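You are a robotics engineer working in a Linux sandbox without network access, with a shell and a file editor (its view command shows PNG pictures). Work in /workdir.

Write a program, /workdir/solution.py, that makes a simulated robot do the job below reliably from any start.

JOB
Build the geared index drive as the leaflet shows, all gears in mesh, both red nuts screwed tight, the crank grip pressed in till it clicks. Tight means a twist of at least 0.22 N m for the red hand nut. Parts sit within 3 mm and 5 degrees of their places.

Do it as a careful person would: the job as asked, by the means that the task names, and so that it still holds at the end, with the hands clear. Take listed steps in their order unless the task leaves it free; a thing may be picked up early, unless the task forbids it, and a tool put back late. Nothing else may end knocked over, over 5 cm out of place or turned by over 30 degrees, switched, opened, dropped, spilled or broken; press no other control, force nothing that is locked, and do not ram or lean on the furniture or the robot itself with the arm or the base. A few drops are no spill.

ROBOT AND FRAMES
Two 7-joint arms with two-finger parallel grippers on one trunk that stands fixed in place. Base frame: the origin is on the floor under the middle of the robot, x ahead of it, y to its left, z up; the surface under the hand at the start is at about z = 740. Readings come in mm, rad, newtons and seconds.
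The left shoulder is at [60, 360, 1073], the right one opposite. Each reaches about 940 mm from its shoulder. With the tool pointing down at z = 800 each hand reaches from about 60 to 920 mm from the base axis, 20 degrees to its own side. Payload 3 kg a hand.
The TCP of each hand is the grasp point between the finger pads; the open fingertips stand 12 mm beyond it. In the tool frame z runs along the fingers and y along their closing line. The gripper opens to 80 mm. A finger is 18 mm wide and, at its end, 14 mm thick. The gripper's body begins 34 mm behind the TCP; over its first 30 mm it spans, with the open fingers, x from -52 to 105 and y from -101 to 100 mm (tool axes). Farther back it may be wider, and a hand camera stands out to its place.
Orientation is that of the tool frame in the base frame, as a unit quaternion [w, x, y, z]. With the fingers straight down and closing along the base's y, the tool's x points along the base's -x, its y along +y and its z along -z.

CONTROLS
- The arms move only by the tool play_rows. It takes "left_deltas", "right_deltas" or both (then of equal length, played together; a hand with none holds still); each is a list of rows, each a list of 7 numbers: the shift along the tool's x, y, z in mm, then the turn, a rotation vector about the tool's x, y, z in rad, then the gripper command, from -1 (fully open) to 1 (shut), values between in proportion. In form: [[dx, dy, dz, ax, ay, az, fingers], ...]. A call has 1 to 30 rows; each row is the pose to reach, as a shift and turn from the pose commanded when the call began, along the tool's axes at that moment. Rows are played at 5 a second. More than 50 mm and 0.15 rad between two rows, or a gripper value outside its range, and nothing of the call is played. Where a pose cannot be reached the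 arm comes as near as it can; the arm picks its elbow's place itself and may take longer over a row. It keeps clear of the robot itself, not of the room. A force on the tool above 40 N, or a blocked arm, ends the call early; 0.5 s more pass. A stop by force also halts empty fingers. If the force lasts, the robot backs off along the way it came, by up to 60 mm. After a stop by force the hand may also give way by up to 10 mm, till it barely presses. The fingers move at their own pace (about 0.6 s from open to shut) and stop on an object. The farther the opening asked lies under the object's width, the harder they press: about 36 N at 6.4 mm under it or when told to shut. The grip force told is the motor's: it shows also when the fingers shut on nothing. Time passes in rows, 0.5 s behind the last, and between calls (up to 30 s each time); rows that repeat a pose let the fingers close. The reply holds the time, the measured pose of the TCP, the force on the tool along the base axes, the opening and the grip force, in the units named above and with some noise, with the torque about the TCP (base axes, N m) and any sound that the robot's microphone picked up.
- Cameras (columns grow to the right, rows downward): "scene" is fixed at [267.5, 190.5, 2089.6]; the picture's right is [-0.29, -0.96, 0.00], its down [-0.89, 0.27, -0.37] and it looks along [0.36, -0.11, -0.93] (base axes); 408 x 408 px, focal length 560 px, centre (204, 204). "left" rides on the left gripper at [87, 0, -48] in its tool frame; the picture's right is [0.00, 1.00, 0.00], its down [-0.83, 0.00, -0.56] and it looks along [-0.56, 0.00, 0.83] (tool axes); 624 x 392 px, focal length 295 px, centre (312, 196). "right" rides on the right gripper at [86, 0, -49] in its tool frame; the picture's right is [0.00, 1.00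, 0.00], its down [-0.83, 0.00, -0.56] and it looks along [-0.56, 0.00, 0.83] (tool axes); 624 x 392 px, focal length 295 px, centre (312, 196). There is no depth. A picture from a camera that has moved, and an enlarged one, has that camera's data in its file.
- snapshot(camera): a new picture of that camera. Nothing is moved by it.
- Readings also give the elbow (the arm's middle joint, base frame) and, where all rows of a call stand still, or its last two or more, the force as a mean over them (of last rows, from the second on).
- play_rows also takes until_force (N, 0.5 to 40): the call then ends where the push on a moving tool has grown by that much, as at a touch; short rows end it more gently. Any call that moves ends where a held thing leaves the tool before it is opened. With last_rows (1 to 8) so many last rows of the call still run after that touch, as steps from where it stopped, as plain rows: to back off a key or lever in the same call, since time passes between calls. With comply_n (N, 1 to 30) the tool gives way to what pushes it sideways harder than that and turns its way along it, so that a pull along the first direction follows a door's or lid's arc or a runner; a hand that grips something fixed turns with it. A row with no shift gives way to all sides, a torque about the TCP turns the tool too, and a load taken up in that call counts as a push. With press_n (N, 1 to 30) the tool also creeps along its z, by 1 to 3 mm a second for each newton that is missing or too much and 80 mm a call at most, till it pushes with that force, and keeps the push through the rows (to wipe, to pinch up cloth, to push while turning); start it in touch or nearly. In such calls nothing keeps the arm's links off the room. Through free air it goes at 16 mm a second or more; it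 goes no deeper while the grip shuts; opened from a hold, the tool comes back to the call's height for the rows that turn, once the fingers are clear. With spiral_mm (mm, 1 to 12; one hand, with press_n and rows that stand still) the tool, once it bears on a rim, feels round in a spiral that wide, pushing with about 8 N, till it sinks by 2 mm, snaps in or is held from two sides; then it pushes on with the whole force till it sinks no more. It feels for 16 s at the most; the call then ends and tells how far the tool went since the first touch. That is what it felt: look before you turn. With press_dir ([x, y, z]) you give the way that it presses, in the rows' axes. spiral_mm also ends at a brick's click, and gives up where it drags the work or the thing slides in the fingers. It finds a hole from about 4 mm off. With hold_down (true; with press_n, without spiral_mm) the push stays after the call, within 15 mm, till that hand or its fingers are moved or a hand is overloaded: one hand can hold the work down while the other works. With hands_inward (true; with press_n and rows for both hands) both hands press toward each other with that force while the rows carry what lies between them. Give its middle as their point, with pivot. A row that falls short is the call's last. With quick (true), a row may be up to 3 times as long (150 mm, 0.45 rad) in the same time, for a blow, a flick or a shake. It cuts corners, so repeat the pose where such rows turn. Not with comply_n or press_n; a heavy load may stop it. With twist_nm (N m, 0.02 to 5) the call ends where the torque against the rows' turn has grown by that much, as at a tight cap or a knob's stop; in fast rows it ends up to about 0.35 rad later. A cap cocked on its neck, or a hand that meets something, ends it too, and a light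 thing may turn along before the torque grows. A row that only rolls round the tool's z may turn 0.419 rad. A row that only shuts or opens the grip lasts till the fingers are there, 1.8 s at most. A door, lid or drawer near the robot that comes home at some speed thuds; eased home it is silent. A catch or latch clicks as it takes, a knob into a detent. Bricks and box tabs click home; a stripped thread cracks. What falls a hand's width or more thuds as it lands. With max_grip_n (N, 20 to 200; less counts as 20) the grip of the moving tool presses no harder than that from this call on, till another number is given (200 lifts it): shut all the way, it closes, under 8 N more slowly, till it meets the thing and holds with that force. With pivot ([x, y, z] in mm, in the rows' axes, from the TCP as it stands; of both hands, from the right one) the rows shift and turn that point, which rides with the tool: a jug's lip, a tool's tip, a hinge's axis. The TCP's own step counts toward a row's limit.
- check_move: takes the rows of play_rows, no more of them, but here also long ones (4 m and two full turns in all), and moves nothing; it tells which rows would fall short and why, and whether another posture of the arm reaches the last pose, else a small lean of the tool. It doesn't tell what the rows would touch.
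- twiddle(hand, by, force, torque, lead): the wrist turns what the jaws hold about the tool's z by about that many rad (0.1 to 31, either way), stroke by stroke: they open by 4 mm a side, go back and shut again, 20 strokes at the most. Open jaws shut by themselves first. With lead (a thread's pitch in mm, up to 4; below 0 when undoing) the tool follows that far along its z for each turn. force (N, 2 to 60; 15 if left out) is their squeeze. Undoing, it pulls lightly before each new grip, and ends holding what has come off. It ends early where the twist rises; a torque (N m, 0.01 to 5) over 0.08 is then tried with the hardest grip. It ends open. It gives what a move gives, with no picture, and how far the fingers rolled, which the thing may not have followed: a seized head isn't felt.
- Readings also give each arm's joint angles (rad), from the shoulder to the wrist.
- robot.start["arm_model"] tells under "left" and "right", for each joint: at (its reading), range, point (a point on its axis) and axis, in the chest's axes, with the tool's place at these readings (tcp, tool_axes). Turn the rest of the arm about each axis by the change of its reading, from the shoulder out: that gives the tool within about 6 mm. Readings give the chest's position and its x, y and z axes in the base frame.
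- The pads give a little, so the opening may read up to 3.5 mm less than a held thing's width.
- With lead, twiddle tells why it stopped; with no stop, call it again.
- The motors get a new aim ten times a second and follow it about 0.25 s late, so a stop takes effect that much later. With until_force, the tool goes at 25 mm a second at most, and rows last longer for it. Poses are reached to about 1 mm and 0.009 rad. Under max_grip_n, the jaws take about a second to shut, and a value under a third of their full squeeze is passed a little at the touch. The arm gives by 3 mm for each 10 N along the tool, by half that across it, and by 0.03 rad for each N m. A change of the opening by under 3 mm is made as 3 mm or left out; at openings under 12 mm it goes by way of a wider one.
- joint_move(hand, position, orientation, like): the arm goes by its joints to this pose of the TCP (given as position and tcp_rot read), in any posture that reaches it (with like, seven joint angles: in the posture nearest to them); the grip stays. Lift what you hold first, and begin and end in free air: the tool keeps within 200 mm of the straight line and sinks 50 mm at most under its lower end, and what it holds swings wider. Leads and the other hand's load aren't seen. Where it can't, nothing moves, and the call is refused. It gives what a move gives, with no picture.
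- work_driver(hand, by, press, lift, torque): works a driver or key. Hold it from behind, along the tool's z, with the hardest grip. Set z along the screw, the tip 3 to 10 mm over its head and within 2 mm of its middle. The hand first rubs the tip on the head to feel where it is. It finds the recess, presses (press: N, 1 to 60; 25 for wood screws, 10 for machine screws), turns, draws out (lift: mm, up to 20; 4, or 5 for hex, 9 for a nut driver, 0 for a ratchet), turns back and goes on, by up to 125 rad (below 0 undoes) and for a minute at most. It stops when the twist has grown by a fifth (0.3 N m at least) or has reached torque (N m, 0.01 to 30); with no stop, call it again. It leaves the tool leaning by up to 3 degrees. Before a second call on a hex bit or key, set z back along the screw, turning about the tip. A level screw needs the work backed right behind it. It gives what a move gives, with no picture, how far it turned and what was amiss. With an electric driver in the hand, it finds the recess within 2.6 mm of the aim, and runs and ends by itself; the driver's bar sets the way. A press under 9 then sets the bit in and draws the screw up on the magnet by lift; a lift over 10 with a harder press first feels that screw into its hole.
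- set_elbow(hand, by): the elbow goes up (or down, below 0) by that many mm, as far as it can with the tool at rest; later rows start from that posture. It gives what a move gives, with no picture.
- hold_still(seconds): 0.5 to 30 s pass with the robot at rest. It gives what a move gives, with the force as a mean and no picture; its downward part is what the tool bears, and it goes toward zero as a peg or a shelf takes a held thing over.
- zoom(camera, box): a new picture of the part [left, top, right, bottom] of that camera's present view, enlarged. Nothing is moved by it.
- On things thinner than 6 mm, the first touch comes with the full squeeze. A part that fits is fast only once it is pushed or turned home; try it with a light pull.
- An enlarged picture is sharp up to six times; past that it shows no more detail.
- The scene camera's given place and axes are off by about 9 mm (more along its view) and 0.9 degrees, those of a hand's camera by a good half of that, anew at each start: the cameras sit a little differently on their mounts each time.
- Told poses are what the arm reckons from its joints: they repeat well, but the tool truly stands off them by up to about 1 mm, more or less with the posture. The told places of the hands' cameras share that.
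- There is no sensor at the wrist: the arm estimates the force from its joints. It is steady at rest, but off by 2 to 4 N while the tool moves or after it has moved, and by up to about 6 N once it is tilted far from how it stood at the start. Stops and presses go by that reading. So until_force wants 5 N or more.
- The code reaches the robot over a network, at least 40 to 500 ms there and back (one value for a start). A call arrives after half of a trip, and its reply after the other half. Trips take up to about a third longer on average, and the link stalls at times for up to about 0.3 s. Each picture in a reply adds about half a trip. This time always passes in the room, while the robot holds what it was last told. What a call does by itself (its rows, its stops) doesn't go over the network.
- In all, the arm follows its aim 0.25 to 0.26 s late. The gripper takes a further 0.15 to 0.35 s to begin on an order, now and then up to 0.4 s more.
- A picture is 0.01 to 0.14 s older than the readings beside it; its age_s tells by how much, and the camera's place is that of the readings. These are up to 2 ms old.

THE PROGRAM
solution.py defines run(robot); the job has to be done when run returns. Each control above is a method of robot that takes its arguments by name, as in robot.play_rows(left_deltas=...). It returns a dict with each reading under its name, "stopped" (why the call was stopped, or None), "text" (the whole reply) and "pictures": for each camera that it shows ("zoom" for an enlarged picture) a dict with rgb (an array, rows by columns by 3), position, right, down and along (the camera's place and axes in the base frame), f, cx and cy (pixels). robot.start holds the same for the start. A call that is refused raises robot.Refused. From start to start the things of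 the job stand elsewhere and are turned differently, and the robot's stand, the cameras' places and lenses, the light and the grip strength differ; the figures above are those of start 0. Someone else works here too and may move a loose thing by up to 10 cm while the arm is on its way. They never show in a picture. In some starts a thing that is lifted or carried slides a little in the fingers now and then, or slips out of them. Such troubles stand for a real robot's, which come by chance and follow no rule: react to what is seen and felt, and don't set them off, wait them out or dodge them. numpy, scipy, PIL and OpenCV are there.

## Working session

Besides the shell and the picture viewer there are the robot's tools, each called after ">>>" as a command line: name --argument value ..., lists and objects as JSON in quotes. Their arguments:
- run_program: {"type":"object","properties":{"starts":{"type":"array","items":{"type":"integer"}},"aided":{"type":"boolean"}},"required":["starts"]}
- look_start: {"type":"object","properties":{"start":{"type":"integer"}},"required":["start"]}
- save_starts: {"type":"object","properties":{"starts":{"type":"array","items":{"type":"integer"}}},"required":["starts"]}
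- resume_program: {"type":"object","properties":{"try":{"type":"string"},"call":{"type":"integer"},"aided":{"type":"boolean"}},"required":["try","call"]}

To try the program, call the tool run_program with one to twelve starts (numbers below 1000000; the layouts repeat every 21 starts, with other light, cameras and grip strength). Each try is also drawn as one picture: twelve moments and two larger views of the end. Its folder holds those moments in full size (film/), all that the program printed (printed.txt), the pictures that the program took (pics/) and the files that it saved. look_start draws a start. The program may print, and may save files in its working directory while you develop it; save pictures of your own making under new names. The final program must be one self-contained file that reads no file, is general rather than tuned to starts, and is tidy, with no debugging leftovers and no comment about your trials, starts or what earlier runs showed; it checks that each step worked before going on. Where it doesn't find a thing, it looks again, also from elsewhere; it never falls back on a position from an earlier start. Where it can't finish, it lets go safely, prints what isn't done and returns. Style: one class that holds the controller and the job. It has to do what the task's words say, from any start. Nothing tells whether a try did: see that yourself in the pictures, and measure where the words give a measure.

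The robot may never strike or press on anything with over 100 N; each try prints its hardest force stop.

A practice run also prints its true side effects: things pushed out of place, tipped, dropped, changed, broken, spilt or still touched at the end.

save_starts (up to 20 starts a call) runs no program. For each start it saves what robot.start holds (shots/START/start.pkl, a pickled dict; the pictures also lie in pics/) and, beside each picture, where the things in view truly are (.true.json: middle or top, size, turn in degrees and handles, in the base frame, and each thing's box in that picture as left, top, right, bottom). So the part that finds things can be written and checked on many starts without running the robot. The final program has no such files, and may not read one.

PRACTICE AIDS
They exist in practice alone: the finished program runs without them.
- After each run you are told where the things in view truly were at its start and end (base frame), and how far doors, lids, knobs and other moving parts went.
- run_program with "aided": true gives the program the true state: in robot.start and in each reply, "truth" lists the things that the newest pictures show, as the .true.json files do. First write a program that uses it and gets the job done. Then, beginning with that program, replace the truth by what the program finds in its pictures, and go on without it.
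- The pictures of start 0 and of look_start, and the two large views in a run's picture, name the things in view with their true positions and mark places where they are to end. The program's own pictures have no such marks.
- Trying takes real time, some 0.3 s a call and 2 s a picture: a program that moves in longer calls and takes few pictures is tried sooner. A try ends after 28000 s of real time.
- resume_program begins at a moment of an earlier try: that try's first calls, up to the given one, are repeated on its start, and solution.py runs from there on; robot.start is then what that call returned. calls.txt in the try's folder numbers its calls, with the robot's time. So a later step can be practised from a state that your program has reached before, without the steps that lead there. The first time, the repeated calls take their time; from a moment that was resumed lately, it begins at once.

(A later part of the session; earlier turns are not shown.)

```bash
cd /workdir && cat vis.py
```

```text
from itertools import product
from types import SimpleNamespace

import cv2
import numpy as np
from scipy.optimize import least_squares
from scipy.spatial.transform import Rotation

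# ---------------------------------------------------------------- poses (4 x 4, mm)

def frame(at=(0, 0, 0), turn=(0, 0, 0)):
    """Pose from a position and a rotation vector."""
    pose = np.eye(4)
    pose[:3, :3] = cv2.Rodrigues(np.array(turn, float))[0]
    pose[:3, 3] = at
    return pose


def flat(x, y, z, yaw=0.0):
    """Upright pose, turned by yaw about the vertical."""
    return frame((x, y, z), (0, 0, yaw))


def inverse(pose):
    out = np.eye(4)
    out[:3, :3] = pose[:3, :3].T
    out[:3, 3] = -pose[:3, :3].T @ pose[:3, 3]
    return out


def apply(pose, points):
    return np.asarray(points, float) @ pose[:3, :3].T + pose[:3, 3]


def turn_of(pose):
    return Rotation.from_matrix(pose[:3, :3]).as_rotvec()


def yaw_of(pose):
    return np.arctan2(pose[1, 0], pose[0, 0])


def lean_of(pose):
    return np.arccos(np.clip(pose[2, 2], -1, 1))


def wrap(angle, period=2 * np.pi):
    return (angle + period / 2) % period - period / 2


def norm(vector):
    return np.linalg.norm(vector, axis=-1)


# ---------------------------------------------------------------- shapes

def circle(radius, at=(0, 0)):
    a = np.linspace(0, 2 * np.pi, 48, endpoint=False)
    return np.c_[np.cos(a), np.sin(a)] * radius + at


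def oblong(length, width, at=(0, 0)):
    return np.array([[1, 1], [-1, 1], [-1, -1], [1, -1]]) * [length / 2, width / 2] + at


def prism(outline, low, high, holes=(), rims=(0, 1), sides=True):
    """An outline drawn up from low to high; rims and sides name the edges that show."""
    origin = outline.min(0) - 1
    cell = max(0.2, np.ptp(outline, axis=0).max() / 700)
    size = np.ceil((outline.max(0) + 1 - origin) / cell).astype(int)
    mask = np.zeros(size[::-1], np.uint8)
    for ring, value in [(outline, 1)] + [(hole, 0) for hole in holes]:
        cv2.fillPoly(mask, [np.round((ring - origin) / cell * 16).astype(np.int32)], value, shift=4)
    mask = cv2.erode(mask, np.ones((3, 3), np.uint8), iterations=2)
    return SimpleNamespace(outline=outline, holes=list(holes), low=low, high=high, rims=rims, sides=sides,
                           origin=origin, cell=cell, mask=mask, profile=None)


def turned(profile):
    """A shape turned from (z, radius) points: discs to hide what is behind it, and the profile for its outline."""
    discs = [prism(circle(min(a[1], b[1])), a[0], b[0], rims=(), sides=False)
             for a, b in zip(profile, profile[1:]) if b[0] - a[0] > 2]
    discs[0].profile = np.array(profile, float)
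    return discs


def silhouette(profile, eye, step):
    """Points and tangents on the outline of a turned shape."""
    lengths = np.r_[0, np.cumsum(norm(np.diff(profile, axis=0)))]
    z, radii = (np.interp(np.union1d(lengths, np.arange(step / 2, lengths[-1], step)), lengths, v) for v in profile.T)
    rings = np.outer(radii, np.exp(1j * np.linspace(0, 2 * np.pi, max(24, int(60 / step)), endpoint=False)))
    mesh = np.dstack([rings.real, rings.imag, z[:, None] + 0 * rings.real])
    up, around = np.diff(mesh, axis=0), np.roll(mesh, -1, 1) - mesh
    facing = (np.cross(around[:-1] + around[1:], up) * (eye - mesh[:-1])).sum(2) > 0
    sides, rims = facing != np.roll(facing, 1, 1), facing[1:] != facing[:-1]
    tangents = np.vstack([up[sides], around[1:-1][rims]])
    return np.vstack([(mesh[:-1] + up / 2)[sides], (mesh + around / 2)[1:-1][rims]]), tangents / norm(tangents)[:, None]


def ring_samples(ring, step):
    """Evenly spaced points and tangents round a closed line."""
    sides = np.roll(ring, -1, 0) - ring
    lengths = norm(sides)
    ends = np.cumsum(lengths)
    count = max(16, int(ends[-1] / step))
    along = (np.arange(count) + 0.5) * ends[-1] / count
    i = np.searchsorted(ends, along)
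    tangents = sides[i] / lengths[i, None]
    return ring[i] + tangents * (along - ends[i] + lengths[i])[:, None], tangents


def edges_of(solids, eye, step):
    """Points and tangents on the edges of a shape, as seen from eye (in the shape's frame)."""
    points, tangents = [], []
    for solid in solids:
        if solid.profile is not None:
            p, t = silhouette(solid.profile, eye, step)
            points.append(p)
            tangents.append(t)
        for rim in solid.rims:
            for ring in [solid.outline] + solid.holes:
                p, t = ring_samples(ring, step)
                points.append(np.c_[p, np.full(len(p), (solid.low, solid.high)[rim])])
                tangents.append(np.c_[t, np.zeros(len(t))])
        if not solid.sides:
            continue
        feet = solid.outline
        if len(feet) > 4:
            sides, rays = np.roll(feet, -1, 0) - feet, eye[:2] - feet
            facing = sides[:, 0] * rays[:, 1] > sides[:, 1] * rays[:, 0]
            feet = feet[facing != np.roll(facing, 1)]
        z = np.arange(solid.low + step, solid.high - step / 2, step)
        for foot in feet:
            points.append(np.c_[np.tile(foot, (len(z), 1)), z])
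            tangents.append(np.tile([0., 0, 1], (len(z), 1)))
    return np.vstack(points), np.vstack(tangents)


def hidden(points, eye, solids):
    """Which points have one of the solids between them and the eye (all in the solids' frame)."""
    rays = eye - points
    rays[np.abs(rays) < 1e-6] = 1e-6
    out = np.zeros(len(points), bool)
    for solid in solids:
        a = (np.r_[solid.origin, solid.low + 0.3] - points) / rays
        b = (np.r_[solid.outline.max(0), solid.high - 0.3] - points) / rays
        enter = np.minimum(a, b).max(1).clip(0, None)
        leave = np.maximum(a, b).min(1).clip(None, 1)
        i = np.flatnonzero((leave > enter) & ~out)
        t = enter[i, None] + (leave - enter)[i, None] * np.linspace(0, 1, 24)
        cells = np.rint((points[i, None, :2] + t[..., None] * rays[i, None, :2] - solid.origin) / solid.cell).astype(int)
        rows, columns = solid.mask.shape
        out[i] = solid.mask[cells[..., 1].clip(0, rows - 1), cells[..., 0].clip(0, columns - 1)].any(1)
    return out


# ---------------------------------------------------------------- pictures

def make_view(picture, mount=np.eye(4), blockers=()):
    """A picture with its camera's told pose, its corrected pose and what may hide things in it."""
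    told = np.eye(4)
    axes = np.c_[picture["right"], picture["down"], picture["along"]]
    told[:3, :3] = Rotation.from_matrix(axes).as_matrix()
    told[:3, 3] = picture["position"]
    image = cv2.GaussianBlur(picture["rgb"].astype(np.float32), (0, 0), 0.8)
    return SimpleNamespace(image=image, told=told, pose=told @ mount, f=picture["f"], blockers=list(blockers),
                           centre=np.array([picture["cx"], picture["cy"]]) - 0.5, size=np.array(image.shape[1::-1]))


def project(view, points):
    local = apply(inverse(view.pose), points)
    return view.centre + view.f * local[..., :2] / local[..., 2:].clip(1, None)


def sample(image, pixels):
    pixels = np.ascontiguousarray(pixels, np.float32)
    return cv2.remap(image, pixels, None, cv2.INTER_LINEAR, borderMode=cv2.BORDER_REPLICATE)


def in_sight(view, points, margin=4):
    """Which world points lie inside the picture with nothing known in front of them."""
    pixels = project(view, points)
    seen = np.all((pixels > margin) & (pixels < view.size - 1 - margin), axis=1)
    for solids, pose in view.blockers:
        back = inverse(pose)
        seen[seen] = ~hidden(apply(back, points[seen]), apply(back, view.pose[:3, 3]), solids)
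    return seen


def visible_edges(view, solids, pose, spacing=5):
    """The shape's edge points that the view shows, their pixels and normals, and which run across the shape's x."""
    eye = apply(inverse(pose), view.pose[:3, 3])
    points, tangents = edges_of(solids, eye, max(0.6, spacing * norm(eye) / view.f))
    seen = in_sight(view, apply(pose, points))
    seen[seen] = ~hidden(points[seen], eye, solids)
    points, tangents = points[seen], tangents[seen]
    pixels = project(view, apply(pose, points))
    along = project(view, apply(pose, points + 0.1 * tangents)) - pixels
    along /= norm(along)[:, None] + 1e-9
    return points, pixels, np.c_[-along[:, 1], along[:, 0]], np.abs(tangents[:, 1]) > 0.6


def edge_profiles(view, pixels, normals, reach):
    """Contrast across each edge point, in whole pixels out to reach on either side."""
    steps = np.arange(-reach - 1, reach + 2)
    line = pixels[:, None] + normals[:, None] * steps[:, None]
    side = normals[:, None, ::-1] * [1.2, -1.2]
    colour = (sample(view.image, line - side) + sample(view.image, line) + sample(view.image, line + side)) / 3
    return norm(colour[:, 2:] - colour[:, :-2]) / np.sqrt(colour[:, 1:-1].mean(2) + 40)


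def nearest_edges(view, pixels, normals, reach):
    """Offset to the likeliest picture edge along each normal, and a weight that is 0 where none shows."""
    contrast = edge_profiles(view, pixels, normals, reach + 1)
    before, middle, after = contrast[:, :-2], contrast[:, 1:-1], contrast[:, 2:]
    steps = np.arange(-reach, reach + 1)
    merit = np.sqrt(middle) * ((middle >= before) & (middle > after)) * np.exp(-(steps / reach) ** 2)
    rows, i = np.arange(len(pixels)), merit.argmax(1)
    a, b, c = before[rows, i], middle[rows, i], after[rows, i]
    offsets = steps[i] + (0.5 * (a - c) / np.minimum(a - 2 * b + c, -1e-6)).clip(-0.5, 0.5)
    return offsets, ((b - 0.3) / 0.9).clip(0, 1) * (merit[rows, i] > 0)


def edge_field(image):
    """The direction of the edge at each pixel as a doubled angle (cosine, sine), fading where the edge is weak."""
    gx, gy = (cv2.Sobel(image, cv2.CV_32F, *d, scale=0.25) for d in ((1, 0), (0, 1)))
    doubled = ((gx + 1j * gy) ** 2).sum(2)
    strength = np.sqrt(np.abs(doubled) / (image.mean(2) + 40))
    doubled *= np.minimum(1, strength / 1.5) / (np.abs(doubled) + 1e-6)
    return np.float32(np.dstack([doubled.real, doubled.imag]))


def likely_poses(view, solids, poses, shifts, count):
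    """Of all the poses, each moved by all the shifts, those whose edges suit the picture best."""
    scale = min(1.0, 1.5 * norm(poses[0][:3, 3] - view.pose[:3, 3]) / view.f)
    small = cv2.resize(view.image, None, fx=scale, fy=scale, interpolation=cv2.INTER_AREA)
    field = cv2.GaussianBlur(edge_field(small), (0, 0), 0.8)
    found = []
    for pose in poses:
        points, _, normals, _ = visible_edges(view, solids, pose, 2 / scale)
        if len(points) > 8:
            pixels = (project(view, apply(pose, points) + shifts[:, None]) + 0.5) * scale - 0.5
            scores = ((sample(field, pixels) @ [1, 1j]) * (normals @ [1, -1j]) ** 2).real.sum(1) / (len(points) + 20)
            found.append((scores.max(), frame(shifts[scores.argmax()]) @ pose))
    return [pose for _, pose in sorted(found, key=lambda f: -f[0])[:count]]


def fit_edges(views, solids, model, spread, reaches):
    """Fit parameters so that the shape's edges lie on those in the views.

    model(x, view) gives the shape's pose in that view; x starts at zero, within about spread.
    reaches are the search widths of the rounds in mm. Returns x and the share of edges that were met,
    in which those along and those across the shape count alike.
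    """
    spread = np.array(spread, float)
    x = np.zeros(len(spread))
    share = 0.0
    for reach in reaches:
        slopes, rows = [], []
        for view in views:
            pose = model(x, view)
            points, pixels, normals, across = visible_edges(view, solids, pose)
            if len(points) < 8:
                continue
            world = apply(pose, points)
            per_mm = view.f / np.median(apply(inverse(view.pose), world)[:, 2])
            width = int(np.clip(round(reach * per_mm), 2, 60))
            offsets, weight = nearest_edges(view, pixels, normals, width)
            moved = [project(view, apply(model(x + d, view), points)) - pixels for d in np.diag(spread * 1e-3)]
            slopes.append(np.array([(m * normals).sum(1) * 1e3 for m in moved]).T)
            rows.append([offsets, weight, np.full(len(points), 0.3 * width), across])
        if not slopes:
            return x, 0.0
        slope, (miss, weight, scale, across) = np.vstack(slopes), np.hstack(rows)
        step = np.zeros(len(x))
        for _ in range(6):
            w = weight / (1 + ((miss - slope @ step) / scale) ** 2) ** 2 / (2 * scale) ** 2
            step = np.linalg.solve((slope.T * w) @ slope + np.eye(len(x)), slope.T @ (w * miss) - x / spread)
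        x = x + step * spread
        met = (np.abs(miss - slope @ step) < 1.6 * scale) * np.minimum(1, 2 * weight)
        share = np.sqrt(np.prod([met[across == side].sum() / (np.sum(across == side) + 1) for side in (0, 1)]))
    return x, share
```

```bash
cd /workdir && cat parts.py stray.py
```

```text
# ---------------------------------------------------------------- the kit

def gear(teeth, holes=()):
    """A module 4 gear wheel with a tooth on its x axis."""
    flank = np.array([(-5.1, 2.65), (-2.5, 2.75), (0, 2.45), (2, 1.8), (3.6, 1.0)]) + [2 * teeth, 0]
    tooth = np.vstack([flank * [1, -1], flank[::-1]]) @ [1, 1j]
    ring = np.concatenate([tooth * np.exp(2j * np.pi * k / teeth) for k in range(teeth)])
    return prism(np.c_[ring.real, ring.imag], 0, 12, holes, sides=False)


def lobed():
    a = np.linspace(0, 2 * np.pi, 72, endpoint=False)
    return np.c_[np.cos(a), np.sin(a)] * (16.45 + 1.95 * np.cos(6 * a))[:, None]


def ring_mark(radius, z, at=(0, 0)):
    return prism(circle(radius, at), z - 0.1, z, rims=(1,), sides=False)


def surface_points(solids, step=4.0):
    """Points over a shape's sides and tops, for keeping clear of it."""
    points = []
    for solid in solids:
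        ring = ring_samples(solid.outline, step)[0]
        for z in np.linspace(solid.low, solid.high, int((solid.high - solid.low) / 7) + 2):
            points.append(np.c_[ring, np.full(len(ring), z)])
        stride = int(2 * step / solid.cell)
        top = np.argwhere(solid.mask[::stride, ::stride])[:, ::-1] * stride * solid.cell + solid.origin
        points.append(np.c_[top, np.full(len(top), solid.high)])
    return np.vstack(points)


def grasp(width, floor, middle, step=None, first=0.0):
    """Jaws across width, with their tips at height floor and their hold about height middle.

    The closing line lies at first plus any multiple of step degrees (any way if None).
    """
    angles = np.radians(first + np.arange(0, 360, step or 15))
    return SimpleNamespace(width=width, floor=floor, middle=middle, angles=angles)


def kind(name, solids, face, colour, folds, grasps=()):
    """A sort of thing. face indexes the solid whose top is looked for; it looks the same in folds turns (0: round)."""
    cloud = surface_points(solids)
    corners = len(solids[face].outline)
    pitch = 2 * np.pi / (corners // 10 if corners > 100 else max(2, folds))
    return SimpleNamespace(name=name, solids=solids, face=solids[face], colour=np.array(colour), folds=folds,
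                           pitch=pitch, grasps=grasps, cloud=cloud, height=max(s.high for s in solids),
                           radius=norm(cloud[:, :2]).max(), middle=np.array([0, 0, max(s.high for s in solids) / 2]))


# Pins of the base, from the middle of its top: x, y, height.
LEFT_STUD, MIDDLE_AXLE, INDEX_AXLE, RIGHT_STUD = (-112, 20, 72), (-45, 20, 52), (39, 20, 52), (118, 20, 72)
CRANK_AXLE = (-81, -42.35, 44)
PINS = LEFT_STUD, MIDDLE_AXLE, INDEX_AXLE, RIGHT_STUD, CRANK_AXLE
BASE_HEIGHT, BOARD_HEIGHT = 18.0, 9.0
BORE = circle(4.2)

# Colours are log(R/G), log(B/G) and log brightness, each less the bench top's.
BASE = kind("base", [prism(oblong(315.9, 206.3), -18, -6.2, sides=False),
                     prism(oblong(289.4, 179.7), -6.2, -0.5, rims=(1,), sides=False)]
            + [prism(circle(4, pin[:2]), 0, pin[2] - 1) for pin in PINS]
            + [ring_mark(3, pin[2], pin[:2]) for pin in PINS], 0, (0.26, -0.45, 0.45), 1)
BOARD = kind("peg board", [prism(oblong(195, 125), 0, BOARD_HEIGHT)], 0, (0.3, -0.44, 0.08), 2)
BOARD.cloud = np.vstack([BOARD.cloud, list(product((-63, -57, -3, 3, 57, 63), (-35, -30, 30, 35), (16, 23)))])
WHITE_SPACER = kind("white spacer", [prism(circle(11.93), 0, 8, [BORE])], 0, (0.18, -0.18, 0.62), 0,
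                    [grasp(24, 2, 5)])
BLUE_SPACER = kind("blue spacer", [prism(circle(11.93), 0, 21, [BORE])], 0, (-0.27, 0.27, -0.16), 0,
                   [grasp(24, 6, 13)])
MIDDLE_GEAR = kind("middle gear", [gear(24), prism(oblong(17.8, 17.8), 12, 24, [BORE])],
                   0, (0.27, -0.54, 0.3), 4, [grasp(18, 13.5, 19, 90)])
CRANK_GEAR = kind("crank gear", [gear(12), prism(circle(12.95), 12, 28),
                                 prism(oblong(17.8, 17.8), 28, 40, [BORE])],
                  0, (0.56, -0.55, -0.14), 4, [grasp(18, 29.5, 35, 90), grasp(26, 14, 21)])
PINION = kind("pinion", [gear(12, [oblong(18.8, 18.8)])], 0, (0.45, -0.39, -0.41), 4,
              [grasp(54, 2.2, 7, 30, 15)])
INDEX_GEAR = kind("index gear", [gear(30), prism(circle(14.95), 12, 23.5, [BORE])]
                  + [prism(apply(flat(0, 0, 0, k * np.pi / 3), np.c_[oblong(14.8, 3.7, (42, 0)), np.zeros(4)])[:, :2],
                           11.9, 12, rims=(1,), sides=False) for k in range(6)],
                  0, (0.23, -0.37, 0.45), 6, [grasp(30, 13.5, 18.5)])
PILLAR = kind("pillar", [prism(circle(9.95), 0, 45, [circle(4.4)])], 0, (0.38, -0.47, 0.2), 0,
              [grasp(20, 31, 38)])
BRIDGE = kind("bridge", [prism(oblong(261.5, 27.8), 0.3, 12, [circle(4.5, (x, 0)) for x in (-115, -48, 36, 115)])],
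              0, (0.56, -0.51, -0.05), 1, [grasp(28, 2.2, 7, 180, 90)])
NUT = kind("nut", [prism(circle(9.1), 0, 6.6, rims=(0,)), prism(lobed(), 6.6, 18.4), ring_mark(5.5, 19)],
           1, (0.97, -0.34, -0.12), 6, [grasp(33, 4, 12, 60, 30)])
ARM = kind("crank arm", [prism(oblong(57.8, 31.8), 0, 12, [oblong(18.9, 18.9, (-13, 0)), oblong(8.6, 8.6, (17, 0))])],
           0, (0.25, -0.39, 0.38), 1, [grasp(32, 2.2, 7, 180, 90), grasp(58, 2.2, 7, 180)])
GRIP = kind("crank grip", turned([(0, 0), (0, 3.1), (0.8, 3.9), (10, 3.9), (10, 8), (13.9, 8), (19.1, 10.45),
                                  (38.9, 10.45), (40.5, 9.3), (42, 6.2), (42, 0)])
            + [prism(circle(10.2), 38.5, 40, rims=(), sides=False)], -1, (0.4, -0.35, -0.62), 0, [grasp(21, 24, 31)])

SQUARE_FITS = "pinion", "crank arm", "crank grip"
SLEEVES = "white spacer", "blue spacer", "pillar"
ON_BOARD = *SLEEVES, "crank grip"
TWO_FACED = *SLEEVES, "pinion", "bridge", "crank arm"


# ---------------------------------------------------------------- finding things

def tones(image):
    logs = np.log(image + 6)
    return np.dstack([logs[..., 0] - logs[..., 1], logs[..., 2] - logs[..., 1], np.log(image.mean(2) + 6)])


def bench_tones(view):
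    """The view's colours measured against those of the blue bench top."""
    colours = tones(view.image)
    blueness = colours[..., 1] - colours[..., 0]
    return colours - np.median(colours[blueness > np.percentile(blueness, 97) - 0.25], axis=0)


def is_bench(colours):
    return (np.abs(colours[..., 1] - colours[..., 0]) < 0.3) & (colours[..., 2] > -1.0)


def likeness(colours, colour):
    return np.exp(-0.5 * (((colours - colour) / [0.11, 0.11, 0.35]) ** 2).sum(-1))


def plan_view(view, z, cell):
    """A level grid of world points at height z under the view, their pixels, and which are in the picture."""
    eye, along = view.pose[:3, 3], view.pose[:3, 2]
    centre = eye + along * (z - eye[2]) / along[2]
    steps = np.arange(-1, 1, cell / (1.1 * (eye[2] - z) + 40)) * (1.1 * (eye[2] - z) + 40)
    points = np.stack([*np.meshgrid(centre[0] + steps, centre[1] + steps), np.full((len(steps),) * 2, z)], -1)
    pixels = project(view, points)
    inside = np.all((pixels > 1) & (pixels < view.size - 2), axis=-1)
    return points, pixels, inside


def candidates(view, sort, level, count=4):
    """Likely upright poses of a thing whose origin is at height level, by its top's outline and colour."""
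    cell = 1.2 if sort.radius < 70 else 2.0
    face = sort.face
    points, pixels, inside = plan_view(view, level + face.high, cell)
    layers = np.dstack([edge_field(sample(view.image, pixels)), likeness(sample(bench_tones(view), pixels), sort.colour)])
    layers = cv2.GaussianBlur(np.float32(layers * inside[..., None]), (0, 0), 0.8)
    rim, tangents = (np.vstack(v) @ [1, 1j] for v in zip(*(ring_samples(r, cell) for r in [face.outline] + face.holes)))
    stride = max(1, int(cell / face.cell))
    top = (np.argwhere(face.mask[::stride, ::stride])[:, ::-1] * stride * face.cell + face.origin) @ [1, 1j]
    half = int(np.abs(rim).max() / cell) + 2
    yaws = np.arange(0, sort.pitch, 1.6 / half) if sort.folds else [0.0]
    best, best_yaw = np.full(inside.shape, -9.0), np.zeros(inside.shape)
    for yaw in yaws:
        turn = np.exp(1j * yaw)
        pattern = np.zeros((2 * half + 1, 2 * half + 1, 3), np.float32)
        normals = -(tangents * turn) ** 2
        for layer, spots, values in ((0, rim, normals.real), (1, rim, normals.imag), (2, top, 0.6)):
            spots = spots * turn / cell + half * (1 + 1j)
            np.add.at(pattern[..., layer], (np.rint(spots.imag).astype(int), np.rint(spots.real).astype(int)),
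                      values / len(spots))
        score = np.pad(cv2.matchTemplate(layers, pattern, cv2.TM_CCORR), half)
        best_yaw[score > best] = yaw
        best = np.maximum(best, score)
    found = []
    for _ in range(count):
        row, column = np.unravel_index(best.argmax(), best.shape)
        if best[row, column] < 0.45:
            break
        found.append(flat(*points[row, column, :2], level, best_yaw[row, column]))
        cv2.circle(best, (int(column), int(row)), min(half, 15), -9, -1)
    return found


def top_likeness(view, sort, pose):
    """How well the colour of the thing's top, where it shows, suits its sort."""
    face = sort.face
    stride = max(1, int(np.sqrt(face.mask.sum() / 300)))
    top = np.argwhere(face.mask[::stride, ::stride])[:, ::-1] * stride * face.cell + face.origin
    top = np.c_[top, np.full(len(top), face.high)]
    top = apply(pose, top[~hidden(top, apply(inverse(pose), view.pose[:3, 3]), sort.solids)])
    top = top[in_sight(view, top)]
    if len(top) < 20:
        return 0.0
    colour = np.median(sample(bench_tones(view), project(view, top)[None])[0], axis=0)
    top_likeness.last = colour  #DBG
    return likeness(colour, sort.colour)


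def fit_pose(views, sort, pose, spread, reaches):
    """Refine a pose; spread is how far it may be off along and about the world's x, y and z."""
    spread = np.array(spread, float)
    free, middle = np.flatnonzero(spread), frame(apply(pose, sort.middle))

    def model(x, view=None):
        change = np.zeros(6)
        change[free] = x
        return middle @ frame(change[:3], change[3:]) @ inverse(middle) @ pose

    x, share = fit_edges(views, sort.solids, model, spread[free], reaches)
    return model(x), share


def fit_any_turn(views, sort, pose, spread, reaches):
    """Refine a pose, trying each turn in which the outline alone looks the same."""
    starts = product((0, 6, -6, 12, -12) if sort is BRIDGE else (0,), (0, 0.35, -0.35) if sort is NUT else (0,))
    pose, share = max((fit_pose(views, sort, pose @ flat(x, 0, 0, a), spread, reaches) for x, a in starts),
                      key=lambda fit: fit[1])
    turns = np.arange(sort.pitch, 2 * np.pi / sort.folds - 0.01, sort.pitch) if sort.folds else []
    if share < 0.4 or not len(turns):
        return pose, share
    other = max((fit_pose(views, sort, pose @ flat(0, 0, 0, a), spread, reaches[-2:]) for a in turns),
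                key=lambda fit: fit[1])
    return other if other[1] > share + 0.01 else (pose, share)


def find(view, sort, level):
    """Things of this sort standing at this level in the view, as (merit, pose), the best first."""
    found = []
    for pose in candidates(view, sort, level):
        pose, share = fit_any_turn([view], sort, pose, (3, 3, 1.5, 0, 0, 0.05), (3, 2, 1.5))
        if share > 0.45 and in_sight(view, apply(pose, sort.cloud)).mean() > 0.6:
            found.append((share * top_likeness(view, sort, pose) ** 0.3, pose))
    return sorted(found, key=lambda f: -f[0])


# ---------------------------------------------------------------- finding things that have fallen

def fill_hull(canvas, view, points, value):
    points = points[apply(inverse(view.pose), points)[:, 2] > 15]
    if len(points) > 2:
        cv2.fillConvexPoly(canvas, cv2.convexHull(np.int32(project(view, points).round())), value)


def signs_of(view, sort, top, leaflet):
    """Per pixel, from -1 to 1, how much it is like this sort and unlike the known things; 0 where there's no telling.

    top and leaflet are points that outline the bench top and the leaflet.
    """
    owner, plain = np.zeros(view.size[::-1], np.uint8), [1]
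    fill_hull(owner, view, top, 1)
    fill_hull(owner, view, leaflet, 0)
    solids = [(solid, pose) for solids, pose in view.blockers for solid in solids]
    for i, (solid, pose) in enumerate(sorted(solids, key=lambda s: apply(s[1], (0, 0, s[0].high))[2]), 2):
        corners = np.vstack([np.c_[solid.outline, np.full(len(solid.outline), z)] for z in (solid.low, solid.high)])
        fill_hull(owner, view, apply(pose, corners), 0 if any(solid is finger for finger in view.fingers) else i)
        plain += [i] * (solid is BASE.solids[1] or solid is BOARD.face)
    colours, unlike = bench_tones(view), np.zeros(owner.shape)
    for i in np.unique(owner):
        unlike[owner == i] = norm((colours[owner == i] - np.median(colours[owner == i], axis=0)) / [0.05, 0.07, 0.4])
    square, plain = np.ones((7, 7), np.uint8), np.isin(owner, plain)
    inner = plain & (cv2.erode(owner, square) == cv2.dilate(owner, square))
    edges = cv2.morphologyEx(norm(edge_field(view.image)) * inner, cv2.MORPH_CLOSE, np.ones((15, 15), np.uint8))
    like = np.exp(-0.5 * (((colours - sort.colour + [0, 0, 0.25]) / [0.16, 0.2, 0.7]) ** 4).sum(-1))
    odd = np.where(plain, np.maximum(unlike - 1, 2 * edges - 0.6), unlike / 3 - 1).clip(0, 1)
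    signs = np.where(plain, 2 * like * odd - 1, like * (0.3 + odd) - 0.3)
    return np.float32(signs * (owner > 0))


def support(views, points, blur):
    """The views' mean sign at each world point, blurred by so many pixels."""
    total = 0
    for view in views:
        signs = np.pad(cv2.GaussianBlur(view.signs, (0, 0), blur), 1)
        pixels = (project(view, points) + 1.5).clip(0, view.size + 1).astype(int)
        total = total + signs[pixels[..., 1], pixels[..., 0]]
    return total / len(views)


def likely_spots(views, sort, top, count):
    """Places over the bench top where the views show something of this sort, the likeliest first."""
    low, high = top.min(0), top.max(0) + [0, 0, 85]
    grid = np.stack(np.meshgrid(*(np.arange(a + 5, b, 5) for a, b in zip(low, high))), -1).reshape(-1, 3)
    merit = support(views, grid, np.clip(sort.radius / 2.5, 4, 12)) - (grid[:, 2] - low[2]) / 600
    spots = []
    while len(spots) < count and merit.max() > 0.15 / len(views):
        spots.append(grid[merit.argmax()])
        merit[norm(grid[:, :2] - spots[-1][:2]) < min(sort.radius, 40) + 10] = -9
    return spots


def tumbled_poses(views, sort, spot, level, count):
    """Poses of any attitude near a spot in which the thing covers its signs, by a random search that narrows."""
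    chance = np.random.default_rng(0)
    points = chance.choice(sort.cloud, 70) - sort.middle
    turns = Rotation.random(12000, random_state=0)
    places = spot + chance.normal(0, 3 + sort.radius / 5, (len(turns), 3))
    for keep, width in ((300, 1), (200, 0.7), (120, 0.5), (80, 0.35), (60, 0.2), (60, 0)):
        world = points @ turns.as_matrix().transpose(0, 2, 1) + places[:, None]
        merit = support(views, world, 1 + 3 * width).mean(1) - (level - world[..., 2].min(1)).clip(0, None) / 15
        best = np.argsort(-merit)[:keep] if width == 1 else merit.reshape(-1, 20).argmax(1) + np.arange(0, len(merit), 20)
        best = best[np.argsort(-merit[best])[:keep]].repeat(20)
        turns = turns[best] * Rotation.from_rotvec(chance.normal(0, 0.25 * width, (len(best), 3)))
        places = places[best] + chance.normal(0, 3 * width, (len(best), 3))
    poses = []
    for turn, place in zip(turns[::20].as_rotvec(), places[::20]):
        pose = right_way_up(sort, frame(place, turn) @ frame(-sort.middle))
        if len(poses) < count and all(unlikeness(sort, pose, other) > 4 for other in poses):
            poses.append(pose)
    return poses


def right_way_up(sort, pose):
    """A thing whose two faces are alike never lies upside down."""
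    if sort.name in TWO_FACED and pose[2, 2] < 0:
        return pose @ frame((0, 0, sort.height), (np.pi, 0, 0))
    return pose


def unlikeness(sort, one, other):
    """How far apart two poses are in mm, apart from a turn about the thing's own axis if that hardly shows."""
    ends = [(0, 0, sort.middle[2] + z) for z in (-sort.radius, sort.radius)]
    ends += [(sort.radius, 0, 0)] * (sort.folds == 1)
    return norm(apply(one, ends) - apply(other, ends)).max()


def find_tumbled(views, sort, spot, level):
    """The pose near a spot, of any attitude, that suits the views best, and the share of its edges that show."""
    spread = 4, 4, 4, *[min(0.2, 5 / sort.radius)] * 3
    guesses = tumbled_poses(views, sort, spot, level, 8)
    guesses += [pose @ frame(2 * sort.middle, (np.pi, 0, 0)) for pose in guesses[:3] if sort.name not in TWO_FACED]
    turns = np.arange(0, sort.pitch, sort.pitch / (3 if sort.folds > 1 else 2)) if sort.folds else [0]
    fits = [fit_pose(views, sort, pose @ flat(0, 0, 0, a), spread, (5, 3.5, 2)) for pose in guesses for a in turns]
    fits = [fit_any_turn(views, sort, pose, spread, (2.5, 2, 1.5)) for pose, _ in sorted(fits, key=lambda f: -f[1])[:3]]
    pose, share = max(fits, key=lambda fit: fit[1])
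    return right_way_up(sort, pose), share
```

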